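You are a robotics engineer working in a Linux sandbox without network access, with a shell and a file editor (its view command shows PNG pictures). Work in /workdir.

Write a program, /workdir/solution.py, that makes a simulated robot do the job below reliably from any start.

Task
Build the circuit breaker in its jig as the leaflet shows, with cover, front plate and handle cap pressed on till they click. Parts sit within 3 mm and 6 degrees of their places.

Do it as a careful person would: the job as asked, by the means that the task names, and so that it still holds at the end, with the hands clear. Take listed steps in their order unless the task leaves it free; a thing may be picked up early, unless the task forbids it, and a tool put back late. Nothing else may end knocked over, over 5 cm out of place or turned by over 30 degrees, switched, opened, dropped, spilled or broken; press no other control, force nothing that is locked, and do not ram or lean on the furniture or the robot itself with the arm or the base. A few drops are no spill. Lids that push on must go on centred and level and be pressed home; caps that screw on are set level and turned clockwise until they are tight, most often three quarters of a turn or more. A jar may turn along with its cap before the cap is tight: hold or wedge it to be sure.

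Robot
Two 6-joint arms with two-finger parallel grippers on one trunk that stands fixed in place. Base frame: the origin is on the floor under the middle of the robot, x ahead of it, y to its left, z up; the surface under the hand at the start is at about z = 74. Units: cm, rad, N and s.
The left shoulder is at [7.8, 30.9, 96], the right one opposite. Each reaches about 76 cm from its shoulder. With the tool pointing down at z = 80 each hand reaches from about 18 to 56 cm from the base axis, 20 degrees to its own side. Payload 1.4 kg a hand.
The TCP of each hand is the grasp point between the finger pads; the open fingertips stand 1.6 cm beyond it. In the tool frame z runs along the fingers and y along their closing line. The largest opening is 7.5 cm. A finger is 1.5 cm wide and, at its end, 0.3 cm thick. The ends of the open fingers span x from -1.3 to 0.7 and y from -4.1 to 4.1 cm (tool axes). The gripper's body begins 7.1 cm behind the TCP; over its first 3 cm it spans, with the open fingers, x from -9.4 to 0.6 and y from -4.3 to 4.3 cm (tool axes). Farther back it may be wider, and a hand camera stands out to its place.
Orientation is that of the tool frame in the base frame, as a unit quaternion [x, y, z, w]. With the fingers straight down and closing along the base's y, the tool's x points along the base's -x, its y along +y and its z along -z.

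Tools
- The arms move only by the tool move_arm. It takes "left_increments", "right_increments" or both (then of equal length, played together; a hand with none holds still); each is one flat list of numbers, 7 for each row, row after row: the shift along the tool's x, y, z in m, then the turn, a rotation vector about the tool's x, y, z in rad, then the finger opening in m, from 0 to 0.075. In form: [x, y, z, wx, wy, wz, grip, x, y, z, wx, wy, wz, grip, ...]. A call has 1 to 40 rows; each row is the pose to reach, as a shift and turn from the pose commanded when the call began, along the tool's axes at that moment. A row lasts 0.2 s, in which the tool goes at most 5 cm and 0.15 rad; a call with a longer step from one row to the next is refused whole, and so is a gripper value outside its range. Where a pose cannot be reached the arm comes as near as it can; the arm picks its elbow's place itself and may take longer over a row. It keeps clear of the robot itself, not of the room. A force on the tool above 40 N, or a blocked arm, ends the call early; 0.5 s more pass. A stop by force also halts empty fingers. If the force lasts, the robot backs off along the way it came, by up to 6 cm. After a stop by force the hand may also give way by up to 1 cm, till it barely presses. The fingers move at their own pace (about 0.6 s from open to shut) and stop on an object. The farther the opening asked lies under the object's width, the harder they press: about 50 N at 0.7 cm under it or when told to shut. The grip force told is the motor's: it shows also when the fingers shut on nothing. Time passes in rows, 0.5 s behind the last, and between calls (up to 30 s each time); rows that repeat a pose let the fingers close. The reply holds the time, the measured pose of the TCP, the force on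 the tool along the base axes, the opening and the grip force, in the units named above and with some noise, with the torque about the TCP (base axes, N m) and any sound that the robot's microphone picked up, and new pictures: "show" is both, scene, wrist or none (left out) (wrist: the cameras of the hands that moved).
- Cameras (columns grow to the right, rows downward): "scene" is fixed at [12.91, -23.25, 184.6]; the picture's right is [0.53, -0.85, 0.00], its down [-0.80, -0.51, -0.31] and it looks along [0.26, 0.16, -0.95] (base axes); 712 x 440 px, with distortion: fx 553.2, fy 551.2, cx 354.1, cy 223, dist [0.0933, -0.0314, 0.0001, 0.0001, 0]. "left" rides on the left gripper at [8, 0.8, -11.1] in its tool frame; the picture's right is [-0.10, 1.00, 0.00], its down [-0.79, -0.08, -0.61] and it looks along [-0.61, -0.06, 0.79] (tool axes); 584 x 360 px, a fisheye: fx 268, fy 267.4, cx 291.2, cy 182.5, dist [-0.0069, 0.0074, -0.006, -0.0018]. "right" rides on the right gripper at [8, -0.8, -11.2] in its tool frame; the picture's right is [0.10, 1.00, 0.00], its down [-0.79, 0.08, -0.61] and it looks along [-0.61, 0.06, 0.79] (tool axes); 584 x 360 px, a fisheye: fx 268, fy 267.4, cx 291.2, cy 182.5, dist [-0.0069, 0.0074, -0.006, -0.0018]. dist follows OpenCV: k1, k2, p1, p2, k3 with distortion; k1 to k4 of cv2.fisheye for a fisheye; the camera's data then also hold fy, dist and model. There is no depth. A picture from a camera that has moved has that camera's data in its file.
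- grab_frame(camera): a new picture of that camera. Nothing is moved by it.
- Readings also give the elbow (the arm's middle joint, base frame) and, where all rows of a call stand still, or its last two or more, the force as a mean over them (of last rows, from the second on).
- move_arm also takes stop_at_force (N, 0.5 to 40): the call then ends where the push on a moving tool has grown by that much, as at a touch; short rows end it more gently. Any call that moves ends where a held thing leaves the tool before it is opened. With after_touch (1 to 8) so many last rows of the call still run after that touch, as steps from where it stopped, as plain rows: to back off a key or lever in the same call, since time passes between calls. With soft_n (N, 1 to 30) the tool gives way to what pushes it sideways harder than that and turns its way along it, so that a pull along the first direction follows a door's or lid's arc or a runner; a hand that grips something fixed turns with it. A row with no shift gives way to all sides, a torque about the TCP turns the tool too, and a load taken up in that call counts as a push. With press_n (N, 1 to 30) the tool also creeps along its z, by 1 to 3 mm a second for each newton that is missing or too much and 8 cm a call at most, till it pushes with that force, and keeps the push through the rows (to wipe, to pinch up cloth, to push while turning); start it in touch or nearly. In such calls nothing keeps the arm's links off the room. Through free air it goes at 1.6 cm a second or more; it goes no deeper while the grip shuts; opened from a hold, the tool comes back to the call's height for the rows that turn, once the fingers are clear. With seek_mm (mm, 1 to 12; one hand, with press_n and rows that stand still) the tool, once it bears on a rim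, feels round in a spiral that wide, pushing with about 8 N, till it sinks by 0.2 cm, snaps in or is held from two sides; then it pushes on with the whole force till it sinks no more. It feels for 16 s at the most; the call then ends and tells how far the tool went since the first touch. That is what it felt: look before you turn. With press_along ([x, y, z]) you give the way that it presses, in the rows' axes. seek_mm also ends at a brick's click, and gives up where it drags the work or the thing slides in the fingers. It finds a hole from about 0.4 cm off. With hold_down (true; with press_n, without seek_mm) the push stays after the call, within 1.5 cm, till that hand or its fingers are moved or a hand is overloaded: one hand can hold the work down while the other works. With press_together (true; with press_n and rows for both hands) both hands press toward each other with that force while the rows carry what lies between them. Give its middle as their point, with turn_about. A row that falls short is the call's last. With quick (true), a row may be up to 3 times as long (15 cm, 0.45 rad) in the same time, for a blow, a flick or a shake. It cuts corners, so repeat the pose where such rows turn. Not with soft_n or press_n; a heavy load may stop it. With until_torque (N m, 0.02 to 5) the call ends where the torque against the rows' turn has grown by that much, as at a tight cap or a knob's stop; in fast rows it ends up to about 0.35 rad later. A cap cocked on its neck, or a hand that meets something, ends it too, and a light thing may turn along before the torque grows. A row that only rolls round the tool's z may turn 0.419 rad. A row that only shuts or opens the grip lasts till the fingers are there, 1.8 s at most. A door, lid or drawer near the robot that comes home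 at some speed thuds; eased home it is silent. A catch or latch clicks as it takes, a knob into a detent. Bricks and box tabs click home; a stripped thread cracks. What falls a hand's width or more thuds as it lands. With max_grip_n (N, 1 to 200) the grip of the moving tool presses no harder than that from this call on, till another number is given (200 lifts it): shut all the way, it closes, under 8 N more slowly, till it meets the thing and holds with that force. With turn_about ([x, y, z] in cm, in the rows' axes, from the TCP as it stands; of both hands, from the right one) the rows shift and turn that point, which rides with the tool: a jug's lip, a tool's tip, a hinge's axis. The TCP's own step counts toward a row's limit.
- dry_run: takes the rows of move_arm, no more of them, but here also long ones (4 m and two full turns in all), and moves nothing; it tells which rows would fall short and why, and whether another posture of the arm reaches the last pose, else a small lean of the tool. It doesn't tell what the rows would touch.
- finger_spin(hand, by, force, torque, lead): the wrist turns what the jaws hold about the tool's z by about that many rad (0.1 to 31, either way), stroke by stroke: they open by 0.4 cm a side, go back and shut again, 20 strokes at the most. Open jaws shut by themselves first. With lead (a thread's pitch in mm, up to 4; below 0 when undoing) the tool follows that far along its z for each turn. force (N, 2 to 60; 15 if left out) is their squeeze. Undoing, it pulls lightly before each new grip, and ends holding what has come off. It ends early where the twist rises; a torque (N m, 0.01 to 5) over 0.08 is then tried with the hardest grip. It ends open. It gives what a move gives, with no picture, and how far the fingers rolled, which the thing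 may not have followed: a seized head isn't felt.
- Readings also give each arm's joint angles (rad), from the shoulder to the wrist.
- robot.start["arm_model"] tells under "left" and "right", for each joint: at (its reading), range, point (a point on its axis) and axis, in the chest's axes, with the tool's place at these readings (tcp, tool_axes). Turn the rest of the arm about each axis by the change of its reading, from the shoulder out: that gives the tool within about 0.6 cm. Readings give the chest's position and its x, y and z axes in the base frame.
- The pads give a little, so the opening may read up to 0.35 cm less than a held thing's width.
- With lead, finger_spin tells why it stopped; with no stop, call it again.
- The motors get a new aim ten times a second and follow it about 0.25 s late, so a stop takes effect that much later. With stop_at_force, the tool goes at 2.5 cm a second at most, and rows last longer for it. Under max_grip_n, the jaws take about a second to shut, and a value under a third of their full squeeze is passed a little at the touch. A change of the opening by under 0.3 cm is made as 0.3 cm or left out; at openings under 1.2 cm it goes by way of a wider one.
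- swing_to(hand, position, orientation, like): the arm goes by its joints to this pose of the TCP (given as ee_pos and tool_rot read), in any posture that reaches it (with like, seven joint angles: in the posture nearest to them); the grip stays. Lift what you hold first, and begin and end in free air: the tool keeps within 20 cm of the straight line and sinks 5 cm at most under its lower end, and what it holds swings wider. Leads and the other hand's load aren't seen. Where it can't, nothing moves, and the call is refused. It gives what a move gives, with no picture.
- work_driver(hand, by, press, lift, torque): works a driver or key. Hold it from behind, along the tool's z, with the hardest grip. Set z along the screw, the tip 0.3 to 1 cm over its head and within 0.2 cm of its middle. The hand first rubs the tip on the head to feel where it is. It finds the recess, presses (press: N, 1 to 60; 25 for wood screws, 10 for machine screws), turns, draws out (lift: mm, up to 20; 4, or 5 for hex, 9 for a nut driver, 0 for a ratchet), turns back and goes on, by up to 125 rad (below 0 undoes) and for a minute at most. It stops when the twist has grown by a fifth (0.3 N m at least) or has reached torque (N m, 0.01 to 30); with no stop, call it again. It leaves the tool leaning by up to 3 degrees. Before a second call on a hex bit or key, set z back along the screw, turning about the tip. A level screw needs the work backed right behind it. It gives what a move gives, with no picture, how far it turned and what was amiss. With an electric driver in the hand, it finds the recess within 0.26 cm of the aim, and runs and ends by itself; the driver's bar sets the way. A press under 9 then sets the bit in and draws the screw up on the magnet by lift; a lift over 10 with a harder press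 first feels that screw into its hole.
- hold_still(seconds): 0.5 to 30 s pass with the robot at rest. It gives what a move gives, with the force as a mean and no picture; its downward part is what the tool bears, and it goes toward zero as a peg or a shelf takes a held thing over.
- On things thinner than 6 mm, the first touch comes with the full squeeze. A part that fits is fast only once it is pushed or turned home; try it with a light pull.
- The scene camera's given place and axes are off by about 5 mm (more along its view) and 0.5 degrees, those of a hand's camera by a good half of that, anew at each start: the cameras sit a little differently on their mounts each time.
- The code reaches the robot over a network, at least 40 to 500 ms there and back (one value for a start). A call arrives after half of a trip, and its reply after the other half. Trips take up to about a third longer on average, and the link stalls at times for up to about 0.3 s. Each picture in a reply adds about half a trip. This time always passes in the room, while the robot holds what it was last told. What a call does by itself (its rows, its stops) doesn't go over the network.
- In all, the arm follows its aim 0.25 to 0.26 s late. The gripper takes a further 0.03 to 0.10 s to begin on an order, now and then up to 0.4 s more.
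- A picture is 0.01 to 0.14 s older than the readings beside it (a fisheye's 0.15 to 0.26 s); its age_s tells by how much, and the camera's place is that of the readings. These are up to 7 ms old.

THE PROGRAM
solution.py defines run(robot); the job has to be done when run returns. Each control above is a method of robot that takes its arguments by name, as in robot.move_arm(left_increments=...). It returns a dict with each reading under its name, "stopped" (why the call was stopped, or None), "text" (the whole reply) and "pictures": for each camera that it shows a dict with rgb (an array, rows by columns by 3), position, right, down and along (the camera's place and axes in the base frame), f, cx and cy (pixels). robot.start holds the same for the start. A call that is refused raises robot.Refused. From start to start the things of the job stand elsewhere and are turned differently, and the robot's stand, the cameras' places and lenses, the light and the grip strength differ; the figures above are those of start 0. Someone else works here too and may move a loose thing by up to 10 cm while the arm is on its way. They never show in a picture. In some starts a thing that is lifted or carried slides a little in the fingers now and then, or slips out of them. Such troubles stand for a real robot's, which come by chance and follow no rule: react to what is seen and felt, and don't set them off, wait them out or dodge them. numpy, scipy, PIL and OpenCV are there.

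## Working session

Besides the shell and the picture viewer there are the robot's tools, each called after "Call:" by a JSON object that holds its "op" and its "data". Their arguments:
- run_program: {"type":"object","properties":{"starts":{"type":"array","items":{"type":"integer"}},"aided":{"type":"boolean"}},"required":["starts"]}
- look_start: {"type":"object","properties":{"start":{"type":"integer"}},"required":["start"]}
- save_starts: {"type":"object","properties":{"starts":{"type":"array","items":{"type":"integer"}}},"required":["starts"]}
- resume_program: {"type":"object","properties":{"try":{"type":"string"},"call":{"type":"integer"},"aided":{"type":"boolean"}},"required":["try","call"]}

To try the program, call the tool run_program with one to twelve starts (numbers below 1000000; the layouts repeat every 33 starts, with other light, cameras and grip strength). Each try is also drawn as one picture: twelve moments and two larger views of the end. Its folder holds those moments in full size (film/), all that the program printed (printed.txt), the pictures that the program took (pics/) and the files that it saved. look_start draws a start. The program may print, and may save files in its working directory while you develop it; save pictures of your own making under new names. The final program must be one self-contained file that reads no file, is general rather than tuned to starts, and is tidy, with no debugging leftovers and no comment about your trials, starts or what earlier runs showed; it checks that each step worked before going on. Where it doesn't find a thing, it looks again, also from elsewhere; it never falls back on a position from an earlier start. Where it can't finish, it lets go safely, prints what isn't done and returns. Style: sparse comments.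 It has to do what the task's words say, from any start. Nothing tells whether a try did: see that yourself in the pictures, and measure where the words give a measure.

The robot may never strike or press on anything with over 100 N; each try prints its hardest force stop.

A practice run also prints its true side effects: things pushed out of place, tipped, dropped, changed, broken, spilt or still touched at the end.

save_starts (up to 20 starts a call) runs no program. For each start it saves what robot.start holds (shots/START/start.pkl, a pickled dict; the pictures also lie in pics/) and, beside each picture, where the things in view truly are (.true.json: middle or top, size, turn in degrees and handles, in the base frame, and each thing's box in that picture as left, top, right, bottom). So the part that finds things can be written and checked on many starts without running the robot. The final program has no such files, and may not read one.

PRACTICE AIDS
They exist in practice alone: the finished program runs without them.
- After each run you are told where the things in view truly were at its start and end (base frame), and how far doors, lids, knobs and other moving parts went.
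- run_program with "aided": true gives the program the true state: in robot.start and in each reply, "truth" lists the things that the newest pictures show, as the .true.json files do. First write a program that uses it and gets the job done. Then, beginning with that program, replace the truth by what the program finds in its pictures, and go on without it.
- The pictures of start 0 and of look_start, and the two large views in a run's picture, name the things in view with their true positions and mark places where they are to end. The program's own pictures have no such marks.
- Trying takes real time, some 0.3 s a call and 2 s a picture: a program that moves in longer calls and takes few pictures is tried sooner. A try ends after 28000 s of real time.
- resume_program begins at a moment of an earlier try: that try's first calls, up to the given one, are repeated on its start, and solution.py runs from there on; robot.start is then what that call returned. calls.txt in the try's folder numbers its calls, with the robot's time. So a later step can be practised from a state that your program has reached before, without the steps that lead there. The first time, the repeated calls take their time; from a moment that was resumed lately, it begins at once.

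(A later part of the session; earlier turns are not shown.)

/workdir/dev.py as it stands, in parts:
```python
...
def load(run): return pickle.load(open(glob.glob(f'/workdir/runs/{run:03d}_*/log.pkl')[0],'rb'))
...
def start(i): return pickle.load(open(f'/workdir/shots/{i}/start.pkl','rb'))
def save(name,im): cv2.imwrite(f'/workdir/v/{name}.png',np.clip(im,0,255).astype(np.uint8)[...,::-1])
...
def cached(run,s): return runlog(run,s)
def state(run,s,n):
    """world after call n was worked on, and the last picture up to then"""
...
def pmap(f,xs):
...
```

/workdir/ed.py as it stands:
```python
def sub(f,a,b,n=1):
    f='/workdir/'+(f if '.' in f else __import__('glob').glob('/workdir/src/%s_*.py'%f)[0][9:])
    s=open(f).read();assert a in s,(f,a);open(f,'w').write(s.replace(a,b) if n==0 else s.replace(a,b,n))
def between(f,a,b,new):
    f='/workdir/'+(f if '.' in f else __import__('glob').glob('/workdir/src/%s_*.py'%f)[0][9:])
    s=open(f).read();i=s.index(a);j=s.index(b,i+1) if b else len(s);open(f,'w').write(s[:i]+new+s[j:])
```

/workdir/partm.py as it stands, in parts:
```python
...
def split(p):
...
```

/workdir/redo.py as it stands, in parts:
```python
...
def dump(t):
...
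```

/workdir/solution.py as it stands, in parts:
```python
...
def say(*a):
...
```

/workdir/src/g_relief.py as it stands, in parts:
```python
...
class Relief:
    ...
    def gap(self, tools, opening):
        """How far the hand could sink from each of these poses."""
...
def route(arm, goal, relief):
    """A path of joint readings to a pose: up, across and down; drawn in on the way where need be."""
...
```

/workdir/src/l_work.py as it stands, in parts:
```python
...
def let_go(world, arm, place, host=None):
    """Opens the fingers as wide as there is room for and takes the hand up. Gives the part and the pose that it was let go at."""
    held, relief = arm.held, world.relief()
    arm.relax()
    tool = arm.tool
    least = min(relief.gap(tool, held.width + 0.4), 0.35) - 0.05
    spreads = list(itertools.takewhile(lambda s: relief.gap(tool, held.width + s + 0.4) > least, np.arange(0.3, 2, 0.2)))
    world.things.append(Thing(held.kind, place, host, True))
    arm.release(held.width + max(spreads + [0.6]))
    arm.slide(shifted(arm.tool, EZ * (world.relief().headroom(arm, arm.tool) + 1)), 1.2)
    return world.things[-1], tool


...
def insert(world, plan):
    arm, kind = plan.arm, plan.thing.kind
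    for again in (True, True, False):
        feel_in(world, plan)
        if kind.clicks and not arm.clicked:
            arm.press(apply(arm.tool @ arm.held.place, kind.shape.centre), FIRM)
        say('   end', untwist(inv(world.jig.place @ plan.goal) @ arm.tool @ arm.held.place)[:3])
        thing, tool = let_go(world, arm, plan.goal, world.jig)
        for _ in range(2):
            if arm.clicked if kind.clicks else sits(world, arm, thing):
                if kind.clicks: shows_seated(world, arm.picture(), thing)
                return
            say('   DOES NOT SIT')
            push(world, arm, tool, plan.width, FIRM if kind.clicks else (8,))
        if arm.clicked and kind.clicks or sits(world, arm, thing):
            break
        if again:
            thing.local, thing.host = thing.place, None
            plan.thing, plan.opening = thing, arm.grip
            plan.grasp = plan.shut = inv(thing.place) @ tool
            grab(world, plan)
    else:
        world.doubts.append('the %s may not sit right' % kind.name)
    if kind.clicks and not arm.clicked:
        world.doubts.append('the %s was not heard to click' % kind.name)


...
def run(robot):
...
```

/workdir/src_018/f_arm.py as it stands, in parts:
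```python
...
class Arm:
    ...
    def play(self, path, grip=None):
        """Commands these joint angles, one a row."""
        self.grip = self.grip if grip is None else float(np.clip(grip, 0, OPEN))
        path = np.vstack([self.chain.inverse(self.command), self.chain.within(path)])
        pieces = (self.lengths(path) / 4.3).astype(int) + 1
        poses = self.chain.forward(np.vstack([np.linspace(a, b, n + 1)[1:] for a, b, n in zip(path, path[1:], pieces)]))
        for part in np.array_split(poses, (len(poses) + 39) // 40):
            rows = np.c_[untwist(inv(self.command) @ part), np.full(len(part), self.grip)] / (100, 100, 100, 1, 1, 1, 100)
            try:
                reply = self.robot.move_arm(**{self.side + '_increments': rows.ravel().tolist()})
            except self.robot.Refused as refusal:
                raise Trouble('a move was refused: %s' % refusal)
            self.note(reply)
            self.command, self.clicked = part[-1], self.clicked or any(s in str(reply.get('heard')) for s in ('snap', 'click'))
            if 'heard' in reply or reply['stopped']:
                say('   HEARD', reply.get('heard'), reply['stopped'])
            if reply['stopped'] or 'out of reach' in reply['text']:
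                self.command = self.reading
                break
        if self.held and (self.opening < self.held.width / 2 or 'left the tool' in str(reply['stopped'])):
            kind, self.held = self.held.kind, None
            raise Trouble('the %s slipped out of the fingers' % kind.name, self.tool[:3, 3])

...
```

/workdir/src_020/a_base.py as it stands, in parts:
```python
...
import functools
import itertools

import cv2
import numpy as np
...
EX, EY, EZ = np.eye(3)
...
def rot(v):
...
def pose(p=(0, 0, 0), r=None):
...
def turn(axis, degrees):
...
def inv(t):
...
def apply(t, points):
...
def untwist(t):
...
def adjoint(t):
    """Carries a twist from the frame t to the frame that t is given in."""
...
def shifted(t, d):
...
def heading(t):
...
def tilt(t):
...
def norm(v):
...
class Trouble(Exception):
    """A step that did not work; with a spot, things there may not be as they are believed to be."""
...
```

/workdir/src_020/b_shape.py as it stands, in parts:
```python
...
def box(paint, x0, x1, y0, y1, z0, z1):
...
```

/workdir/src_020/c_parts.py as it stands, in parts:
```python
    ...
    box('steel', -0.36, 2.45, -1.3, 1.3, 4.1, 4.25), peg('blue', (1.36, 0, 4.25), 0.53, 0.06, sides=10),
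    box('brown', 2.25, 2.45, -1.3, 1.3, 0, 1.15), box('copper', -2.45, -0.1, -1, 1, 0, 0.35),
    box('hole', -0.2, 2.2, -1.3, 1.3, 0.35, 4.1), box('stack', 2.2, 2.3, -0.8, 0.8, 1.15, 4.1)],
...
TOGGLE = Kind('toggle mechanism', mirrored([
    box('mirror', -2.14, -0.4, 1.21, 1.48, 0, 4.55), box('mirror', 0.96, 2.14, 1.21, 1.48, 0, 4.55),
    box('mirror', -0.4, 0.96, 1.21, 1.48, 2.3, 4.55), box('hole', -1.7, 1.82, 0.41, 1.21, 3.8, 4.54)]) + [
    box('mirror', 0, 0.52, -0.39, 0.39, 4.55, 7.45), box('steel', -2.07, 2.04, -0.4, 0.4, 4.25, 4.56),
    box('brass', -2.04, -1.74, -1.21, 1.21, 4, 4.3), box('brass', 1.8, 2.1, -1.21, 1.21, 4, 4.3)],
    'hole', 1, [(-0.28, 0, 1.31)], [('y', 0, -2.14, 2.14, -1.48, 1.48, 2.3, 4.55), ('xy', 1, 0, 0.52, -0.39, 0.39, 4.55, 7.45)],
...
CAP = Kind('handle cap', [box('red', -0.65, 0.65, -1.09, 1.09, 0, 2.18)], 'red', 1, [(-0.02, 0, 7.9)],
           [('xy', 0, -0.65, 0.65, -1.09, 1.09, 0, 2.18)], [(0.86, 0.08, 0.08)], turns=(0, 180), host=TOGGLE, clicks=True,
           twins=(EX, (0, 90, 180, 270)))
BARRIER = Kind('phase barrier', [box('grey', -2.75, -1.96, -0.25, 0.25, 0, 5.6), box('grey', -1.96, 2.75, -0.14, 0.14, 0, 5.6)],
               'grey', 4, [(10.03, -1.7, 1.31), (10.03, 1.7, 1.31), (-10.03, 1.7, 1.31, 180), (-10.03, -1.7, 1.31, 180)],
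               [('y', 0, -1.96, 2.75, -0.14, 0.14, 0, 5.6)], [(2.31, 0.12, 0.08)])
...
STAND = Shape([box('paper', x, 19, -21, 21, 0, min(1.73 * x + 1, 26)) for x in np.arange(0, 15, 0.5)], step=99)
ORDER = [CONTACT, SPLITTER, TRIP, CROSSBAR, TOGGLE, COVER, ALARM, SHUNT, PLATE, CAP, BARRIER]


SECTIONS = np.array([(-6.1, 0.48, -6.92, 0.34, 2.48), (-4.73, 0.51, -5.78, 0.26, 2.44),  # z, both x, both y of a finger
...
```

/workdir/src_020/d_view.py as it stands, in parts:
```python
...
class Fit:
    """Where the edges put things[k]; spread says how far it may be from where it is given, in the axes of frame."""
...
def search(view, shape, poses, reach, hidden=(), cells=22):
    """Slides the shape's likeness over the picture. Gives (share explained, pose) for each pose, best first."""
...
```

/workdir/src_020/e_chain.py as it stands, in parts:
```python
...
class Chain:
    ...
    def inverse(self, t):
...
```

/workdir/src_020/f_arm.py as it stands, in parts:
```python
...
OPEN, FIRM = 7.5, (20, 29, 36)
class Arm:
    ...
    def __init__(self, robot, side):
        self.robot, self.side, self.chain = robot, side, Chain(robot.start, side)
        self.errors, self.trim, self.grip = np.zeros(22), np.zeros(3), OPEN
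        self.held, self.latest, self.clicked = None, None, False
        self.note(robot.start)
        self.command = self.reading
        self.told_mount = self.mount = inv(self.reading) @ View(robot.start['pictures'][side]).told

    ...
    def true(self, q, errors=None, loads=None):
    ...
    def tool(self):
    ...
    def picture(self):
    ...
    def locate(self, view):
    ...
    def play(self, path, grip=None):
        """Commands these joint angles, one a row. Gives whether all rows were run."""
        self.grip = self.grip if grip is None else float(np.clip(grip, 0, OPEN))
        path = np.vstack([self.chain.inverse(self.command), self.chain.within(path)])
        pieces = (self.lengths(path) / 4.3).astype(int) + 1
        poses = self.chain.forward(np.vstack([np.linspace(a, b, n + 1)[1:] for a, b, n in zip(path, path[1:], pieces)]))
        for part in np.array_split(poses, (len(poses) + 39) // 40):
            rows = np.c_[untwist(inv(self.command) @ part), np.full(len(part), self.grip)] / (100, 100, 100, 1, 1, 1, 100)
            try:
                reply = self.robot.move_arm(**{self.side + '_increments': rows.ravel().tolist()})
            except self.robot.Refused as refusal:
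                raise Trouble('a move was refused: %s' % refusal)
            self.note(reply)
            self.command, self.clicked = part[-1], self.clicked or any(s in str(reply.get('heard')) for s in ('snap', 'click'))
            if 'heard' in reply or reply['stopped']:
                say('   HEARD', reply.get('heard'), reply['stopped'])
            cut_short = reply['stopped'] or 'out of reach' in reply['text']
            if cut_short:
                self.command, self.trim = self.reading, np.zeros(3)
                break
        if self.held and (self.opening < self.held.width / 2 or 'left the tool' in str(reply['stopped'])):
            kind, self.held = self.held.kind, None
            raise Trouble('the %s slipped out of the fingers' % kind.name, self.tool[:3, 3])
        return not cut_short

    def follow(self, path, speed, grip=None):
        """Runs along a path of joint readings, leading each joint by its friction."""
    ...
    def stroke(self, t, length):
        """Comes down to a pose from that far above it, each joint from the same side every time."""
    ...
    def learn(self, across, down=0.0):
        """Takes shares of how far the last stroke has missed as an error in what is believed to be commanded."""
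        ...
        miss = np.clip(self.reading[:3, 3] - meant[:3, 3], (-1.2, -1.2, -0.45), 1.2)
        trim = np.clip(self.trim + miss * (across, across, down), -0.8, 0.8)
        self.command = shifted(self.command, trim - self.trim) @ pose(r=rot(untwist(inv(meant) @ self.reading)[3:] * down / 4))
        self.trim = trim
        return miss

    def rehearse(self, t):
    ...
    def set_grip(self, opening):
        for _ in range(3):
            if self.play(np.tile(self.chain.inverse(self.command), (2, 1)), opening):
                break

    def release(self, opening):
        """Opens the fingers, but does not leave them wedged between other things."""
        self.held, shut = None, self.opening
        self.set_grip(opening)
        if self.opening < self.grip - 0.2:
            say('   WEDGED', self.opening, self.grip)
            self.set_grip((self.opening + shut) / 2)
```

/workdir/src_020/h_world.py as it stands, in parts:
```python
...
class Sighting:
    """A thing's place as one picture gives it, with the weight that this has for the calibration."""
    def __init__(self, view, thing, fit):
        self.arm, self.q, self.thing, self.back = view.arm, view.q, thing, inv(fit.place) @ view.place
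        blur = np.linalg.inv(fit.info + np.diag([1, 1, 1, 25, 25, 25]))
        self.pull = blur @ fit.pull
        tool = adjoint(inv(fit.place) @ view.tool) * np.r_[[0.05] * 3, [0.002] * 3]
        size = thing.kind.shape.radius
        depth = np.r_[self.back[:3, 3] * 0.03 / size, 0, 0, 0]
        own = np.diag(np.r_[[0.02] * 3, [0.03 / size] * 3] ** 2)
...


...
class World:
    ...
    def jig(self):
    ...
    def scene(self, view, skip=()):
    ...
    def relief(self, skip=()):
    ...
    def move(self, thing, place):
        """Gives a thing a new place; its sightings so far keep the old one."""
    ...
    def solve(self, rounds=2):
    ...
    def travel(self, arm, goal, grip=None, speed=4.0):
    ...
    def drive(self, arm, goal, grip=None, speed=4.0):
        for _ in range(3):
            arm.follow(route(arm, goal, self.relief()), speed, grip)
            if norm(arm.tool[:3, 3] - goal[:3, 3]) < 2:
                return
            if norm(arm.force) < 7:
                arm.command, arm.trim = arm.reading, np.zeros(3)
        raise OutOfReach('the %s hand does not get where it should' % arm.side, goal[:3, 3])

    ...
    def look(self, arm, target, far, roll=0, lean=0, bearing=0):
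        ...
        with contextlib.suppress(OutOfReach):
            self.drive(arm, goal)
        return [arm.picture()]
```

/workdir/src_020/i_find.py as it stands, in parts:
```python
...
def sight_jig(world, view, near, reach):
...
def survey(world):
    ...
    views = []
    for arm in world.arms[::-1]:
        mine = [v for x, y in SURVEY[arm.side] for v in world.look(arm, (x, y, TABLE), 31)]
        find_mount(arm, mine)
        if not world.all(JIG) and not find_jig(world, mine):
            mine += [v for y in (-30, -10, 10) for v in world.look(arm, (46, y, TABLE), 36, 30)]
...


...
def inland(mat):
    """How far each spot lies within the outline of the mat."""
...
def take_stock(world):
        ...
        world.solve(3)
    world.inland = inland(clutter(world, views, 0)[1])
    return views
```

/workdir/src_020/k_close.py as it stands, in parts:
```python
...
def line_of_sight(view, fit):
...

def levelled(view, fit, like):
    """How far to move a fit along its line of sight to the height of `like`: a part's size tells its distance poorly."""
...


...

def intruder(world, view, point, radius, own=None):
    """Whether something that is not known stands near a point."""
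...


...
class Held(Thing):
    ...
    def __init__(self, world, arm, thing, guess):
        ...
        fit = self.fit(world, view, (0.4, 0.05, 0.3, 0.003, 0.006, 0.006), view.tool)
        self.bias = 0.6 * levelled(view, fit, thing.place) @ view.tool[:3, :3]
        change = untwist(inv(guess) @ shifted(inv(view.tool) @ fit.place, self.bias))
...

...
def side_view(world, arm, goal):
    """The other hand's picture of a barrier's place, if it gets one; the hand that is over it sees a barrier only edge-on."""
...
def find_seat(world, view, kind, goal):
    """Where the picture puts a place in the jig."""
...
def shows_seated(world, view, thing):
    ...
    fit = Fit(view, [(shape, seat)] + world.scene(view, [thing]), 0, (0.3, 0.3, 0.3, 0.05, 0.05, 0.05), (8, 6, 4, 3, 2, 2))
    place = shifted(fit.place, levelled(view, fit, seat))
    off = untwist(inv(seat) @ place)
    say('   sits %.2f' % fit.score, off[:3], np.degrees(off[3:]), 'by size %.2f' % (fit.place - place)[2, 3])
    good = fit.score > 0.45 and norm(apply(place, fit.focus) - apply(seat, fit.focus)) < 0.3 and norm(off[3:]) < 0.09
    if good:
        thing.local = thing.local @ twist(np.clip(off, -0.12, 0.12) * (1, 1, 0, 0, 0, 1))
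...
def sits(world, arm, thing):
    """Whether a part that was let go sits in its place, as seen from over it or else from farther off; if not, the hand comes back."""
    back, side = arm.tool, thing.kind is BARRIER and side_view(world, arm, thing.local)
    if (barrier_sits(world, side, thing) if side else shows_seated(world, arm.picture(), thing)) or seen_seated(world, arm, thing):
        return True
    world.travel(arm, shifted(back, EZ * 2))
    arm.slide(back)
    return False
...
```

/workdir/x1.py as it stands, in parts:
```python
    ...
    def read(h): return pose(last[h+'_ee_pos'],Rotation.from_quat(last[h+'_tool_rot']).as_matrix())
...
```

```bash
cd /workdir && cat t28.py; echo ------; cat t29.py | head -50; echo -----; cat t6.py; cat only.py | head -40
```

```text
from dev import *
import dev,copy
dev.LOUD=False
def gather(a):
    run,s=a;d=cached(run,s);L=open('runs/%03d_start%d/say.txt'%(run,s)).read().split('\n')
    first,last=min(d['marks']),max(d['marks']);w=thaw(World(Resume(d,0)),d['marks'][last][1]);n0=len(d['marks'][first][1]['sightings'])
    Q={}
    for n,(name,kw,r) in enumerate(d['log']):
        if name=='grab_frame':
            arm=[x for x in w.arms if x.side==kw['camera']][0];p=r['pictures'][arm.side]
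            Q[n+1]=arm.chain.inverse(pose(p['position'],Rotation.from_matrix(np.array([p['right'],p['down'],p['along']]).T).as_matrix())@inv(arm.told_mount))
    ev=[(0 if k<n0 else min(Q,key=lambda n:norm(Q[n]-x.q)),'old',x,None) for k,x in enumerate(w.sightings)]
    for i,l in enumerate(L):
        if '  sight ' not in l or ' at [' not in L[i+1]: continue
        n=int(l.split()[0])
        if n>last: break
        wn,v=state(run,s,n);v.beside=[];t=min([t for t in wn.things if t.kind in ORDER and t.host is not wn.jig],key=lambda t:norm(t.middle-apply(world_at(run,s,n+1).arms[wn.arms.index(v.arm)].tool,(0,0,1))))
        hidden=wn.scene(v,[t]);g=search(v,t.kind.shape,[t.place],1,hidden)[0][1]
        f=Fit(v,[(t.kind.shape,t.place)]+hidden,0,(2,2,0.25,0.004,0.004,0.3),(6,4,3,2,2,2),guess=g)
        qg=world_at(run,s,n+1).arms[wn.arms.index(v.arm)].q;v.arm=w.arms[wn.arms.index(v.arm)]
        ev.append((n,'part',Sighting(v,Thing(t.kind,t.place),f),(qg,f.score,f.focus)))
        for big in wn.all(JIG):
            if v.inside(v.pixels(big.middle),-60)[0] or True:
                f=wn.fit(v,big,(0.6,0.6,0.4,0.008,0.008,0.02),(8,6,4,3,2,2))
                if f.score>.65 and f.seen>150: ev.append((n,'jig',Sighting(v,w.jig,f),None))
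    return w,ev
def one(a):
    w,ev=gather(a);out=[]
    def cal(f):
        w.sightings=[e[2] for e in ev if f(e)];w.solve(3);return [x.errors.copy() for x in w.arms]
    ref=cal(lambda e:True)
    for n,what,x,more in ev:
        if what!='part': continue
        k=w.arms.index(x.arm);qg,score,focus=more;z=lambda E:x.arm.true(qg,E[k])[2,3]-x.arm.true(qg,ref[k])[2,3]
        size=lambda E:(apply(x.arm.true(x.q,E[k])@twist(E[k][16:])@x.arm.mount@inv(x.back)@twist(x.pull),focus)-apply(x.thing.place,focus))[2]
        A=cal(lambda e:e[0]<n and e[1]=='old');B0=cal(lambda e:e[0]<n);B=cal(lambda e:e[0]<=n)
        out.append((a[1],n,x.arm.side[0],x.thing.kind.name,tilt(x.arm.true(qg)@DOWN),qg[2],size(A),size(ref),z(A),z(B0),z(B),any(e[0]==n and e[1]=='jig' for e in ev)))
    return out
if __name__=='__main__':

    R=sum(pmap(one,[(20,s) for s in (3,6,14,16,18,19,22,32)]+[(19,s) for s in (4,11,12,28)]),[]);pickle.dump(R,open('t28.pkl','wb'))
------
from t28 import *
def two(a):
    w,ev=gather(a);out=[]
    w.sightings=[e[2] for e in ev if e[1]!='part' and e[2].thing.kind is JIG];w.solve(4)
    for n,what,x,more in ev:
        if what!='part': continue
        qg,score,focus=more;eye=x.arm.true(x.q)@x.arm.eye;p=apply(eye@inv(x.back)@twist(x.pull),focus);d=p-eye[:3,3]
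        out.append((a[1],n,x.thing.kind.name,rest_of(x.thing.kind,x.thing.place),-d[2]/norm(d),norm(d),(p-apply(x.thing.place,focus))[2],score))
    return out
if __name__=='__main__':
    R=sum(pmap(two,[(20,s) for s in (3,6,14,16,18,19,22,32)]+[(19,s) for s in (4,11,12,28)]),[]);pickle.dump(R,open('t29.pkl','wb'))
    for k in ORDER:
        for lo,hi in ((0,.55),(.55,.75),(.75,1)):
            Y=np.array([r[4:] for r in R if r[2]==k.name and lo<r[4]<hi])
            if len(Y): e=Y[:,2]/Y[:,0]/Y[:,1]*100;print('%-17s %.2f n %2d far %.1f dz %.2f+-%.2f  rel %.1f+-%.1f median %.1f'%(k.name,hi,len(Y),Y[:,1].mean(),Y[:,2].mean(),Y[:,2].std(),e.mean(),e.std(),np.median(e)))
-----
from dev import *
KINDS={k.name:k for k in ORDER+[JIG,RACK,LEAFLET]}
class R0:
    def __init__(s,n): s.start=start(n)
def stocked(n):
    w=World(R0(n));d=pickle.load(open(f'stock/{n}.pkl','rb'))
    w.things=[Thing(KINDS[k],p) for k,p in d['things']]
    for t in w.all(BARRIER): t.host=w.all(RACK)[0];t.local=inv(t.host.place)@t.local
    w.inland=np.maximum(GROUND[...,0]-w.jig.middle[0]+20,0)
    for a,(e,m) in zip(w.arms,d['arms']): a.errors,a.mount=e,m
    return w
def show(w,p):
    if not np.isfinite(p.cost): return 'NONE@%s/%d'%(p.thing.middle[:2].round(),heading(p.thing.place))
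    g=p.grasp;a=p.thing.place@g;b=(w.all(JIG)[0].place@p.goal if p.drop is not None else p.goal)@g
    return '%s%s%.0f/%.0f%s=%.1f'%(p.arm.side[0].upper(),'xy'[int(abs(g[1,1])>.5)],tilt(a@DOWN),tilt(b@DOWN),'>'+'~'*int(p.span>p.width)+p.thing.kind.name[:2] if p.drop is None else 'd%.1f'%p.drop if p.drop>0 else '',p.cost)
def settled(k,t):
    r=k.rests[rest_of(k,t)];return shifted(turn(EZ,heading(t@inv(r)))@r,(t[0,3],t[1,3],74))
def dry(w,kinds=ORDER):
    jig=w.all(JIG)[0];out=[]
    for kind in kinds:
        o=[]
        for seat in kind.seats:
            for _ in range(5):
                loose=[t for t in w.all(kind) if t.host is not jig]
                if not loose: break
                try: p=plan_move(w,loose,seat)
                except Trouble as e: o.append(str(e));p=Plan(np.inf,loose[0])
                o.append(show(w,p));w.things.remove(p.thing)
                if p.drop is None and np.isfinite(p.cost): w.things.append(Thing(p.thing.kind,settled(p.thing.kind,p.goal)))
                else: w.things.append(Thing(kind,seat,jig));break
        out.append(kind.name[:4]+' '+' '.join(o))
    return out
def one(n):
    w=stocked(n);t0=time.time();o=dry(w);print(n,w.all(JIG)[0].middle[:2].round(),round(time.time()-t0),'s',' | '.join(o));sys.stdout.flush()
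if __name__=='__main__':
    from multiprocessing import Pool
    Pool(2).map(one,[int(a) for a in sys.argv[1:]] or [int(f[6:-4]) for f in sorted(glob.glob('stock/*.pkl'))],1)

def open_steps(world):
    return [(BARRIER, seat) for seat in BARRIER.seats if not world.all(JIG) or not world.occupant(BARRIER, seat)]
_stock=take_stock
def take_stock(world):
    _stock(world)
    if 42.5<world.jig.middle[0]<47.5:
        plan=next_move(world,BARRIER,BARRIER.seats[2]);fetch(world,plan,False);arm=plan.arm
        spot=[s for s in free_spots(world,COVER,world.relief())+free_spots(world,BARRIER,world.relief()) if 0<s[1]<40][0]
        world.travel(arm,shifted(arm.tool,spot+EZ*12-arm.tool[:3,3]));arm.held=None;arm.set_grip(3)
        say('DROPPED at',spot);look_again(world,spot)
        things=world.loose();say([(t.kind.name,t.middle,tilt(t.place)) for t in things if t.kind is BARRIER])
```

```bash
cd /workdir
python3 - <<'E'
from ed import *
sub('a','import itertools\n','import itertools\nimport re\n')
sub('f',"""            self.command, self.clicked = part[-1], self.clicked or any(s in str(reply.get('heard')) for s in ('snap', 'click'))
""","""            self.clicked |= any(sound in str(reply.get('heard')) for sound in ('snap', 'click'))
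""")
sub('f',"""            cut_short = reply['stopped'] or 'out of reach' in reply['text']
            if cut_short:
                self.command, self.trim = self.reading, np.zeros(3)
                break
""","""            short = re.search(r'out of reach.*?row (\\d+)', reply['text'])
            if short:
                say('   SHORT', reply['text'][short.start():][:150].split('\\n')[0])
            self.command = part[int(short[1]) - 1 if short else -1]
            if reply['stopped']:
                self.command, self.trim = self.reading, np.zeros(3)
            self.arrived = not (short or reply['stopped'])
            if not self.arrived:
                break
""")
sub('f',"""        return not cut_short
""","")
sub('f','''"""Commands these joint angles, one a row. Gives whether all rows were run."""''','''"""Commands these joint angles, one a row."""''')
sub('f',"self.held, self.latest, self.clicked = None, None, False","self.held, self.latest, self.clicked, self.arrived = None, None, False, True")
sub('f',"""            if self.play(np.tile(self.chain.inverse(self.command), (2, 1)), opening):
                break
""","""            self.play(np.tile(self.chain.inverse(self.command), (2, 1)), opening)
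            if self.arrived:
                break
""")
sub('f',"""        trim = np.clip(self.trim + miss * (across, across, down), -0.8, 0.8)
        self.command = shifted(self.command, trim - self.trim) @ pose(r=rot(untwist(inv(meant) @ self.reading)[3:] * down / 4))
        self.trim = trim
        return miss
""","""        if self.arrived:
            trim = np.clip(self.trim + miss * (across, across, down), -0.8, 0.8)
            self.command = shifted(self.command, trim - self.trim) @ pose(r=rot(untwist(inv(meant) @ self.reading)[3:] * down / 4))
            self.trim = trim
        return miss
""")
sub('f',"""        for _ in range(2):
            self.stroke(t, 1.2)
            miss = self.learn(0.7, 0.9)
            say('   rehearsed', miss)
            if norm(miss[:2]) < 0.35:
                break
""","""        for _ in range(3):
            self.stroke(t, 1.2)
            miss, self.trim = self.learn(0.7, 0.9), np.zeros(3)
            say('   rehearsed', miss)
            if norm(miss[:2]) < 0.35 and abs(miss[2]) < 0.44:
                break
""")
sub('f',"self.set_grip((self.opening + shut) / 2)","self.set_grip(max(self.opening - 0.05, shut + 0.3))")
sub('h',"""            arm.follow(route(arm, goal, self.relief()), speed, grip)
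            if norm(arm.tool[:3, 3] - goal[:3, 3]) < 2:
                return
            if norm(arm.force) < 7:
                arm.command, arm.trim = arm.reading, np.zeros(3)
""","""            path = route(arm, goal, self.relief())
            arm.follow(path, speed, grip)
            if min(norm((arm.tool - t)[:3, 3]) for t in (goal, arm.true(path[-1]))) < 2.5:
                return
""")
sub('h',"""            self.drive(arm, goal)
        return [arm.picture()]""","""            self.drive(arm, goal)
        if not arm.held and arm.grip < 4 and self.relief().gap(arm.tool, OPEN) > 1:
            arm.set_grip(OPEN)
        return [arm.picture()]""")
sub('h',"""        self.arm, self.q, self.thing, self.back = view.arm, view.q, thing, inv(fit.place) @ view.place
""","""        self.arm, self.q, self.thing, self.back = view.arm, view.q, thing, inv(fit.place) @ view.place
        self.back[:3, 3] += (self.back[:3, 3] - fit.focus) * SWELL.get(thing.kind, 0)
""")
sub('h',"depth = np.r_[self.back[:3, 3] * 0.03 / size, 0, 0, 0]","depth = np.r_[self.back[:3, 3] * max(0.03 / size, 0.011 * (thing.kind in SWELL)), 0, 0, 0]")
sub('c',"""CAP, BARRIER]

""","""CAP, BARRIER]
SWELL = dict(zip(ORDER, np.array([22, 11, -14, 14, 9, 14, 0, -6, 2, 23, 29]) / 1000))  # how much larger than its shape a part shows
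""")
sub('c',"    box('brown', 2.25, 2.45, -1.3, 1.3, 0, 1.15), box('copper', -2.45, -0.1, -1, 1, 0, 0.35),","    box('brown', 2.25, 2.45, -1.3, 1.3, 0, 1.15), box('brown', -0.53, 2.25, -1.3, 1.3, 0, 0.3),\n    box('copper', -2.45, -0.53, -1, 1, 0, 0.35),")
between('k','def levelled','def intruder','''def levelled(view, fit, thing, like, doubt=0.04):
    """How far to move a fit along its line of sight towards the height of `like`: a part's size tells its distance poorly."""
    focus, sight = apply(fit.place, fit.focus), line_of_sight(view, fit)
    back = norm(focus - view.place[:3, 3]) * SWELL[thing.kind]
    rise = apply(like, fit.focus)[2] - focus[2] - back * sight[2]
    return sight * (back + rise * sight[2] / (sight[2] ** 2 + doubt))


def sight(world, view, thing, place, reach):
    """The thing near that place, as a close picture shows it: (score, fit)."""
    shape, hidden = thing.kind.shape, world.scene(view, [thing])
    middle = pose(apply(place, shape.centre))
    poses = [middle @ turn(EZ, a) @ inv(middle) @ place for a in (0, -10, 10, -20, 20)]
    likeness, guess = search(view, shape, poses, reach, hidden)[0]
    fit = Fit(view, [(shape, place)] + hidden, 0, (2, 2, 0.25, 0.004, 0.004, 0.3), (6, 4, 3, 2, 2, 2), guess=guess)
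    say('   sight %.2f+%.2f' % (likeness, fit.score), (fit.place - place)[:3, 3], '%.1f' % heading(fit.place @ inv(place)))
    return likeness + fit.score, fit


def confirm(world, view, thing):
    """Corrects the place of a part, and the calibration for this posture, from a close picture."""
    score, fit = sight(world, view, thing, thing.place, 0.8 if thing.host else 1.5)
    fallen = tilt(thing.place) > 45 and thing.kind is not CAP
    if score < (0.7 if fallen or thing.kind in (BARRIER, TOGGLE) else 1.0):
        raise Trouble('the %s is not where it was' % thing.kind.name, thing.middle)
    place = shifted(fit.place, levelled(view, fit, thing, thing.place))
    world.move(thing, shifted(place, EZ * (thing.place - place)[2, 3]))
    if fit.score > 0.6 and not (fallen or thing.host):
        world.sightings.append(Sighting(view, thing, fit))
        fit = world.fit(view, world.jig, (0.6, 0.6, 0.4, 0.008, 0.008, 0.02), (8, 6, 4, 3, 2, 2))
        if fit.score > 0.65 and fit.seen > 150:
            world.sightings.append(Sighting(view, world.jig, fit))
        before = view.tool
        world.solve()
        view.arm.locate(view)
        say('   solved', (view.tool - before)[:3, 3], (thing.place - place)[:3, 3])


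''')
sub('k',"self.bias = 0.6 * levelled(view, fit, thing.place) @ view.tool[:3, :3]","self.bias = levelled(view, fit, thing, thing.place, 0.35) @ view.tool[:3, :3]")
sub('k',"place = shifted(fit.place, levelled(view, fit, seat))","place = shifted(fit.place, levelled(view, fit, thing, seat))")
sub('k',"norm(off[3:]) < 0.09\n    if good","norm(off[3:5]) < 0.05 and abs(off[5]) < 0.09\n    if good")
sub('k',"""    back, side = arm.tool, thing.kind is BARRIER and side_view(world, arm, thing.local)""","""    back, opening, side = arm.tool, arm.grip, thing.kind is BARRIER and side_view(world, arm, thing.local)""")
sub('k',"    world.travel(arm, shifted(back, EZ * 2))\n","    world.travel(arm, shifted(back, EZ * 2), opening)\n")
sub('i',"""    world.inland = inland(""","""    for arm in world.arms[::-1]:
        for view in world.look(arm, world.jig.middle, 32, 0, 40):
            sight_jig(world, view, world.jig.place, 2)
    world.inland = inland(""")
sub('l',"least = min(relief.gap(tool, held.width + 0.4), 0.35) - 0.05","least = np.clip(relief.gap(tool, held.width + 0.4), 0.05, 0.35) - 0.05")
E
grep -h " sits " runs/020_start*/say.txt runs/019_start*/say.txt | awk '{print}' | python3 -c "
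import sys,re,numpy as np
R=[]
for l in sys.stdin:
    if 'side' in l or 'badly' in l: continue
    v=[np.array(x.split(),float) for x in re.findall(r'\[([^\]]*)\]',l)];R.append([float(l.split()[2]),*v[0],*v[1],float(l.split()[-1])])
R=np.array(R);g=R[R[:,0]>.45];t=np.hypot(g[:,4],g[:,5]);print(len(R),len(g),np.percentile(t,[50,90,95,98,99,100]),np.sort(t)[-12:])
"
```

```text
170 156 [0.98893831 2.48520213 3.3995745  4.21639535 4.70047621 5.77678977] [2.96138481 3.13087847 3.2234919  3.24007716 3.87806653 3.88105656
 3.9        4.00681919 4.23968159 4.4308577  5.03000994 5.77678977]
```

```bash
cd /workdir && python3 - <<'E'
import re,glob,numpy as np
for f in sorted(glob.glob('runs/0[12][90]_start*/say.txt')):
    kind=''
    for l in open(f):
        m=re.match(r'\d+ MARK (.*) \d',l)
        if m: kind=m[1]
        if re.match(r'\d+    sits',l):
            v=[np.array(x.split(),float) for x in re.findall(r'\[([^\]]*)\]',l)]
            if float(l.split()[2])>.45 and np.hypot(*v[1][:2])>2.2: print(f[5:-8],kind[:7],l.strip())
E
```

```text
019_start11 toggle  315    sits 0.74 [0.98 0.25 0.01] [ 1.44 -2.27  0.1 ] by size 2.01
019_start11 toggle  332    sits 0.51 [0.64 0.6  0.05] [3.12 2.34 2.98] by size 0.52
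019_start12 shunt r 429    sits 0.86 [-0.    0.04  0.  ] [2.17 0.51 0.02] by size 0.02
019_start12 front p 518    sits 0.71 [ 0.01 -0.22  0.07] [ 1.85 -1.45 -0.22] by size -0.04
019_start28 toggle  378    sits 0.85 [0.14 0.   0.01] [ 0.49 -2.21 -0.04] by size 0.14
019_start28 front p 517    sits 0.75 [-0.07  0.16  0.  ] [-1.12  2.5   0.02] by size 0.07
019_start28 handle  551    sits 0.61 [0.25 0.06 0.  ] [ 1.1  -3.03 -1.13] by size 0.22
019_start28 phase b 644    sits 0.64 [-0.09  0.05  0.01] [ 0.65  2.39 -0.02] by size -0.03
019_start28 phase b 669    sits 0.70 [-0.12 -0.02  0.02] [ 0.75  2.09 -0.48] by size -0.23
019_start4 front p 380    sits 0.72 [-0.01 -0.22  0.06] [ 2.93 -0.43 -0.34] by size -0.07
019_start4 phase b 573    sits 0.56 [-0.1  -0.08 -0.  ] [-0.48  2.48 -0.36] by size 0.12
020_start18 toggle  305    sits 0.78 [ 0.48 -0.08  0.01] [-0.26 -2.48 -0.15] by size 0.09
020_start19 alarm s 318    sits 0.88 [-0.03 -0.05 -0.01] [-3.87  0.25  0.76] by size 0.16
020_start19 front p 353    sits 0.78 [ 0.   -0.21  0.06] [ 1.8  -1.31 -0.28] by size -0.04
020_start19 phase b 426    sits 0.76 [ 0.01 -0.14  0.01] [-1.22  1.98  0.37] by size -0.00
020_start19 phase b 446    sits 0.56 [ 0.08 -0.2   0.  ] [-2.9   1.18  0.95] by size 0.22
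020_start19 phase b 490    sits 0.72 [-0.11  0.09  0.03] [1.34 2.95 0.13] by size -0.02
020_start22 splitte 255    sits 0.83 [0.03 0.14 0.01] [ 3.7  -2.07  0.59] by size 0.66
020_start3 front p 368    sits 0.74 [-0.01  0.12  0.03] [-2.04  1.38  0.65] by size 0.19
020_start6 fixed c 90    sits 0.80 [-0.02  0.04 -0.03] [ 0.01  5.03 -0.43] by size 0.49
020_start6 splitte 151    sits 0.68 [-0.05 -0.15 -0.  ] [-1.11  3.85  0.46] by size 0.53
020_start6 trip un 228    sits 0.78 [ 0.27  0.3  -0.01] [ 0.28  5.77 -0.01] by size 0.31
020_start6 trip un 230    sits 0.79 [ 0.03  0.53 -0.01] [-0.31  4.42 -0.98] by size 0.38
020_start6 trip un 232    sits 0.78 [ 0.24 -0.11  0.  ] [-0.49  3.85 -0.07] by size 0.29
```

```bash
cd /workdir && cat > t30.py <<'E'
from dev import *
import dev
dev.LOUD=False
def one(a):
    run,s=a;L=open('runs/%03d_start%d/say.txt'%(run,s)).read().split('\n');out=[]
    for i,l in enumerate(L):
        if not re.match(r'\d+    sits',l): continue
        n=int(l.split()[0])
        try: w,v=state(run,s,n-1);w2,v=state(run,s,n)
        except Exception as e: continue
        v.beside=[];v.held=None;v.arm=w.arms[w2.arms.index(v.arm)]
        if not w.things[-1].host: continue
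        t=w.things[-1]
        if any('GONE' in x for x in L[max(i-7,0):i]): continue
        seat=find_seat(w,v,t.kind,t.local);shape=t.kind.shape
        f=Fit(v,[(shape,seat)]+w.scene(v,[t]),0,(0.3,0.3,0.3,0.05,0.05,0.05),(8,6,4,3,2,2));x=Sighting(v,t,f)
        off=untwist(inv(seat)@v.place@inv(x.back))+x.pull
        out.append((run,s,n,t.kind.name,t.local[:3,3],f.score,f.seen,off,x.white.T@x.white,untwist(inv(seat)@f.place),f.focus))
    return out
if __name__=='__main__':
    R=sum(pmap(one,[(20,s) for s in (3,6,14,16,18,19,22,32)]+[(19,s) for s in (4,11,12,28)]),[]);pickle.dump(R,open('t30.pkl','wb'));print(len(R))
E
time timeout 560 python3 t30.py
```

```text
167
real	0m37.980s
user	1m10.941s
sys	0m3.674s
```

```bash
cd /workdir && ./py <<'E'
R=pickle.load(open('t30.pkl','rb'));K={k.name:k for k in ORDER}
rows=[]
for run,s,n,name,seat,score,seen,off,W,raw_,focus in R:
    k=K[name]
    if k.clicks: continue
    C=np.linalg.inv(W);A=adjoint(pose(-k.shape.centre))
    C=A@C@A.T+np.diag(np.r_[0.1,0.1,0.06,0.012,0.012,0.03]**2);o=A@off
    rows.append((o@np.linalg.solve(C,o),run,s,n,name[:6],score,o,np.sqrt(np.diag(C))))
x=np.array([r[0] for r in rows if r[5]>.45]);print(len(x),np.percentile(x,[25,50,75,90]))
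for r in sorted(rows,key=lambda r:r[1:4]):
    if r[0]>10 or r[5]<.45: print('%5.1f'%r[0],*r[1:5],'%.2f'%r[5],r[6][:3],np.degrees(r[6][3:]).round(1),r[7][:3])
for k in ORDER:
    o=np.array([r[6] for r in rows if r[4]==k.name[:6] and r[0]<15 and r[5]>.45])
    if len(o): print(k.name[:6],len(o),o.mean(0)[:3],np.degrees(o.mean(0)[3:]),o.std(0)[:3],np.degrees(o.std(0)[3:]))
E
```

```text
137 [1.12 1.9  4.15 8.1 ]
121.8 19 11 315 toggle 0.74 [-1.01 -0.02  1.95] [ 1.4 -1.9  0.1] [0.15 0.12 0.18]
 27.7 19 11 317 toggle 0.29 [ 0.31 -0.06 -0.2 ] [1.2 0.7 9. ] [0.26 0.12 0.28]
 21.0 19 11 319 toggle 0.15 [ 0.07  0.36 -0.43] [-5.7  1.   1.1] [0.14 0.33 0.33]
 15.8 19 11 321 toggle 0.15 [-0.24  0.21 -0.13] [-2.8  0.7 -0.4] [0.18 0.19 0.29]
 20.4 19 11 330 toggle 0.41 [-0.24  0.11  0.71] [0.6 2.5 0.1] [0.17 0.12 0.21]
 69.5 19 11 332 toggle 0.52 [0.44 0.34 0.49] [3.3 2.1 3. ] [0.21 0.12 0.25]
  6.3 19 11 334 toggle 0.17 [ 0.2   0.38 -0.34] [-0.6  0.2  1.9] [0.12 0.21 0.26]
 24.5 19 11 336 toggle 0.17 [ 0.18 -0.15 -0.05] [ 4.1  1.4 -5.7] [0.17 0.21 0.27]
 43.6 19 11 345 toggle 0.41 [-0.45  0.07  0.92] [ 2.4 -5.5  0.8] [0.16 0.12 0.21]
 33.6 19 11 347 toggle 0.42 [-0.48  0.12  0.87] [ 3.  -3.8  2. ] [0.18 0.12 0.24]
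 11.8 19 11 349 toggle 0.24 [ 0.06 -0.15 -0.29] [-0.9  1.4  2.3] [0.12 0.21 0.26]
 38.9 19 11 351 toggle 0.33 [ 0.17 -0.03 -0.65] [ 1.5 -1.4 -8.7] [0.16 0.19 0.28]
 11.5 19 28 644 phase  0.64 [-0.24  0.31 -0.42] [0.7 2.5 0.1] [0.16 0.16 0.24]
 15.3 19 28 669 phase  0.70 [-0.38  0.41 -0.64] [ 0.7  2.2 -0.4] [0.15 0.17 0.24]
  2.9 20 6 75 fixed  0.33 [ 0.06  0.   -0.19] [-1.3 -2.3 -0.1] [0.25 0.12 0.22]
 11.1 20 6 77 fixed  0.18 [ 0.22 -0.29 -0.51] [ 0.3 -0.6  1.7] [0.26 0.17 0.33]
 14.5 20 6 79 fixed  0.10 [-0.38  0.1  -0.46] [ 2.1 -1.2  0.5] [0.25 0.72 0.8 ]
 10.0 20 6 81 fixed  0.18 [-0.1  -0.22 -0.46] [ 1.5 -2.   0.5] [0.45 0.53 0.77]
 31.9 20 6 90 fixed  0.80 [-0.26  0.01  0.29] [-0.   5.4 -0.4] [0.18 0.12 0.13]
 19.0 20 6 151 splitt 0.68 [0.05 0.08 0.41] [-0.8  4.   0.5] [0.12 0.15 0.24]
 13.0 20 18 305 toggle 0.78 [ 0.34 -0.07  0.01] [-0.3 -2.8 -0.1] [0.19 0.12 0.2 ]
 14.3 20 19 426 phase  0.76 [ 0.47 -0.38 -0.35] [-1.2  2.   0.4] [0.23 0.19 0.23]
 18.3 20 19 490 phase  0.71 [-0.15  0.34 -0.42] [1.4 3.1 0.2] [0.14 0.18 0.24]
 24.6 20 22 255 splitt 0.83 [-0.08  0.19  0.55] [ 3.9 -2.2  0.7] [0.12 0.13 0.22]
fixed  33 [ 0.01  0.   -0.02] [-0.16 -0.06  0.05] [0.06 0.11 0.17] [0.49 0.53 0.53]
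splitt 31 [-0.06  0.02  0.16] [ 0.36 -0.28  0.13] [0.06 0.09 0.13] [0.82 1.   0.54]
trip u 30 [-0.05  0.02  0.02] [0.42 0.35 0.07] [0.04 0.06 0.07] [0.49 0.69 0.44]
contac 7 [-0.02  0.   -0.05] [ 0.22  0.48 -0.  ] [0.02 0.05 0.08] [0.43 0.37 0.17]
toggle 6 [ 0.05 -0.03  0.04] [ 0.13 -1.39  0.1 ] [0.14 0.03 0.03] [0.42 1.28 0.4 ]
alarm  6 [-0.02 -0.01  0.05] [-1.59 -0.19 -0.21] [0.03 0.07 0.08] [1.65 0.89 0.57]
shunt  6 [ 0.02 -0.07  0.16] [ 0.01  0.04 -0.2 ] [0.01 0.05 0.08] [1.67 0.32 0.24]
phase  11 [ 0.2   0.04 -0.25] [-0.05  1.81 -0.23] [0.24 0.19 0.15] [1.22 0.76 0.56]
```

```bash
cd /workdir && ./py <<'E'
import dev;dev.LOUD=False
d=cached(20,6)
for n in range(70,77):
    name,kw,r=d['log'][n-1]
    if name=='move_arm':
        k=[x for x in kw if 'incr' in x][0];h=k.split('_')[0];print(n,len(kw[k])//7,'cmd %.2f'%(kw[k][6]*100),r[h+'_opening'],r[h+'_finger_force'],r[h+'_ee_pos'],r[h+'_wrist_force'])
w,v=state(20,6,75);w0,v0=state(20,6,63)
save('a',np.hstack([np.clip(v0.rgb,0,255)[20:340,130:450],np.clip(v.rgb,0,255)[20:340,130:450]]).repeat(2,0).repeat(2,1))
E
```

```text
70 3 cmd 0.00 1.89 50.6 [57.09, -16.52, 79.32] [-1.2, -0.2, 6.3]
71 1 cmd 0.00 1.89 50.1 [57.06, -16.42, 79.43] [-1.7, -0.8, 0.5]
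72 2 cmd 3.19 2.22 0.1 [57.07, -16.34, 79.44] [-1.5, -0.5, -0.1]
73 2 cmd 2.06 2.0 3.5 [57.08, -16.39, 79.44] [-1.0, -1.8, -0.7]
74 7 cmd 2.06 2.0 2.9 [56.79, -16.45, 81.28] [0.8, 1.5, -1.7]
76 8 cmd 2.06 2.0 2.8 [53.74, -15.93, 84.9] [-1.4, 0.1, -0.8]
```

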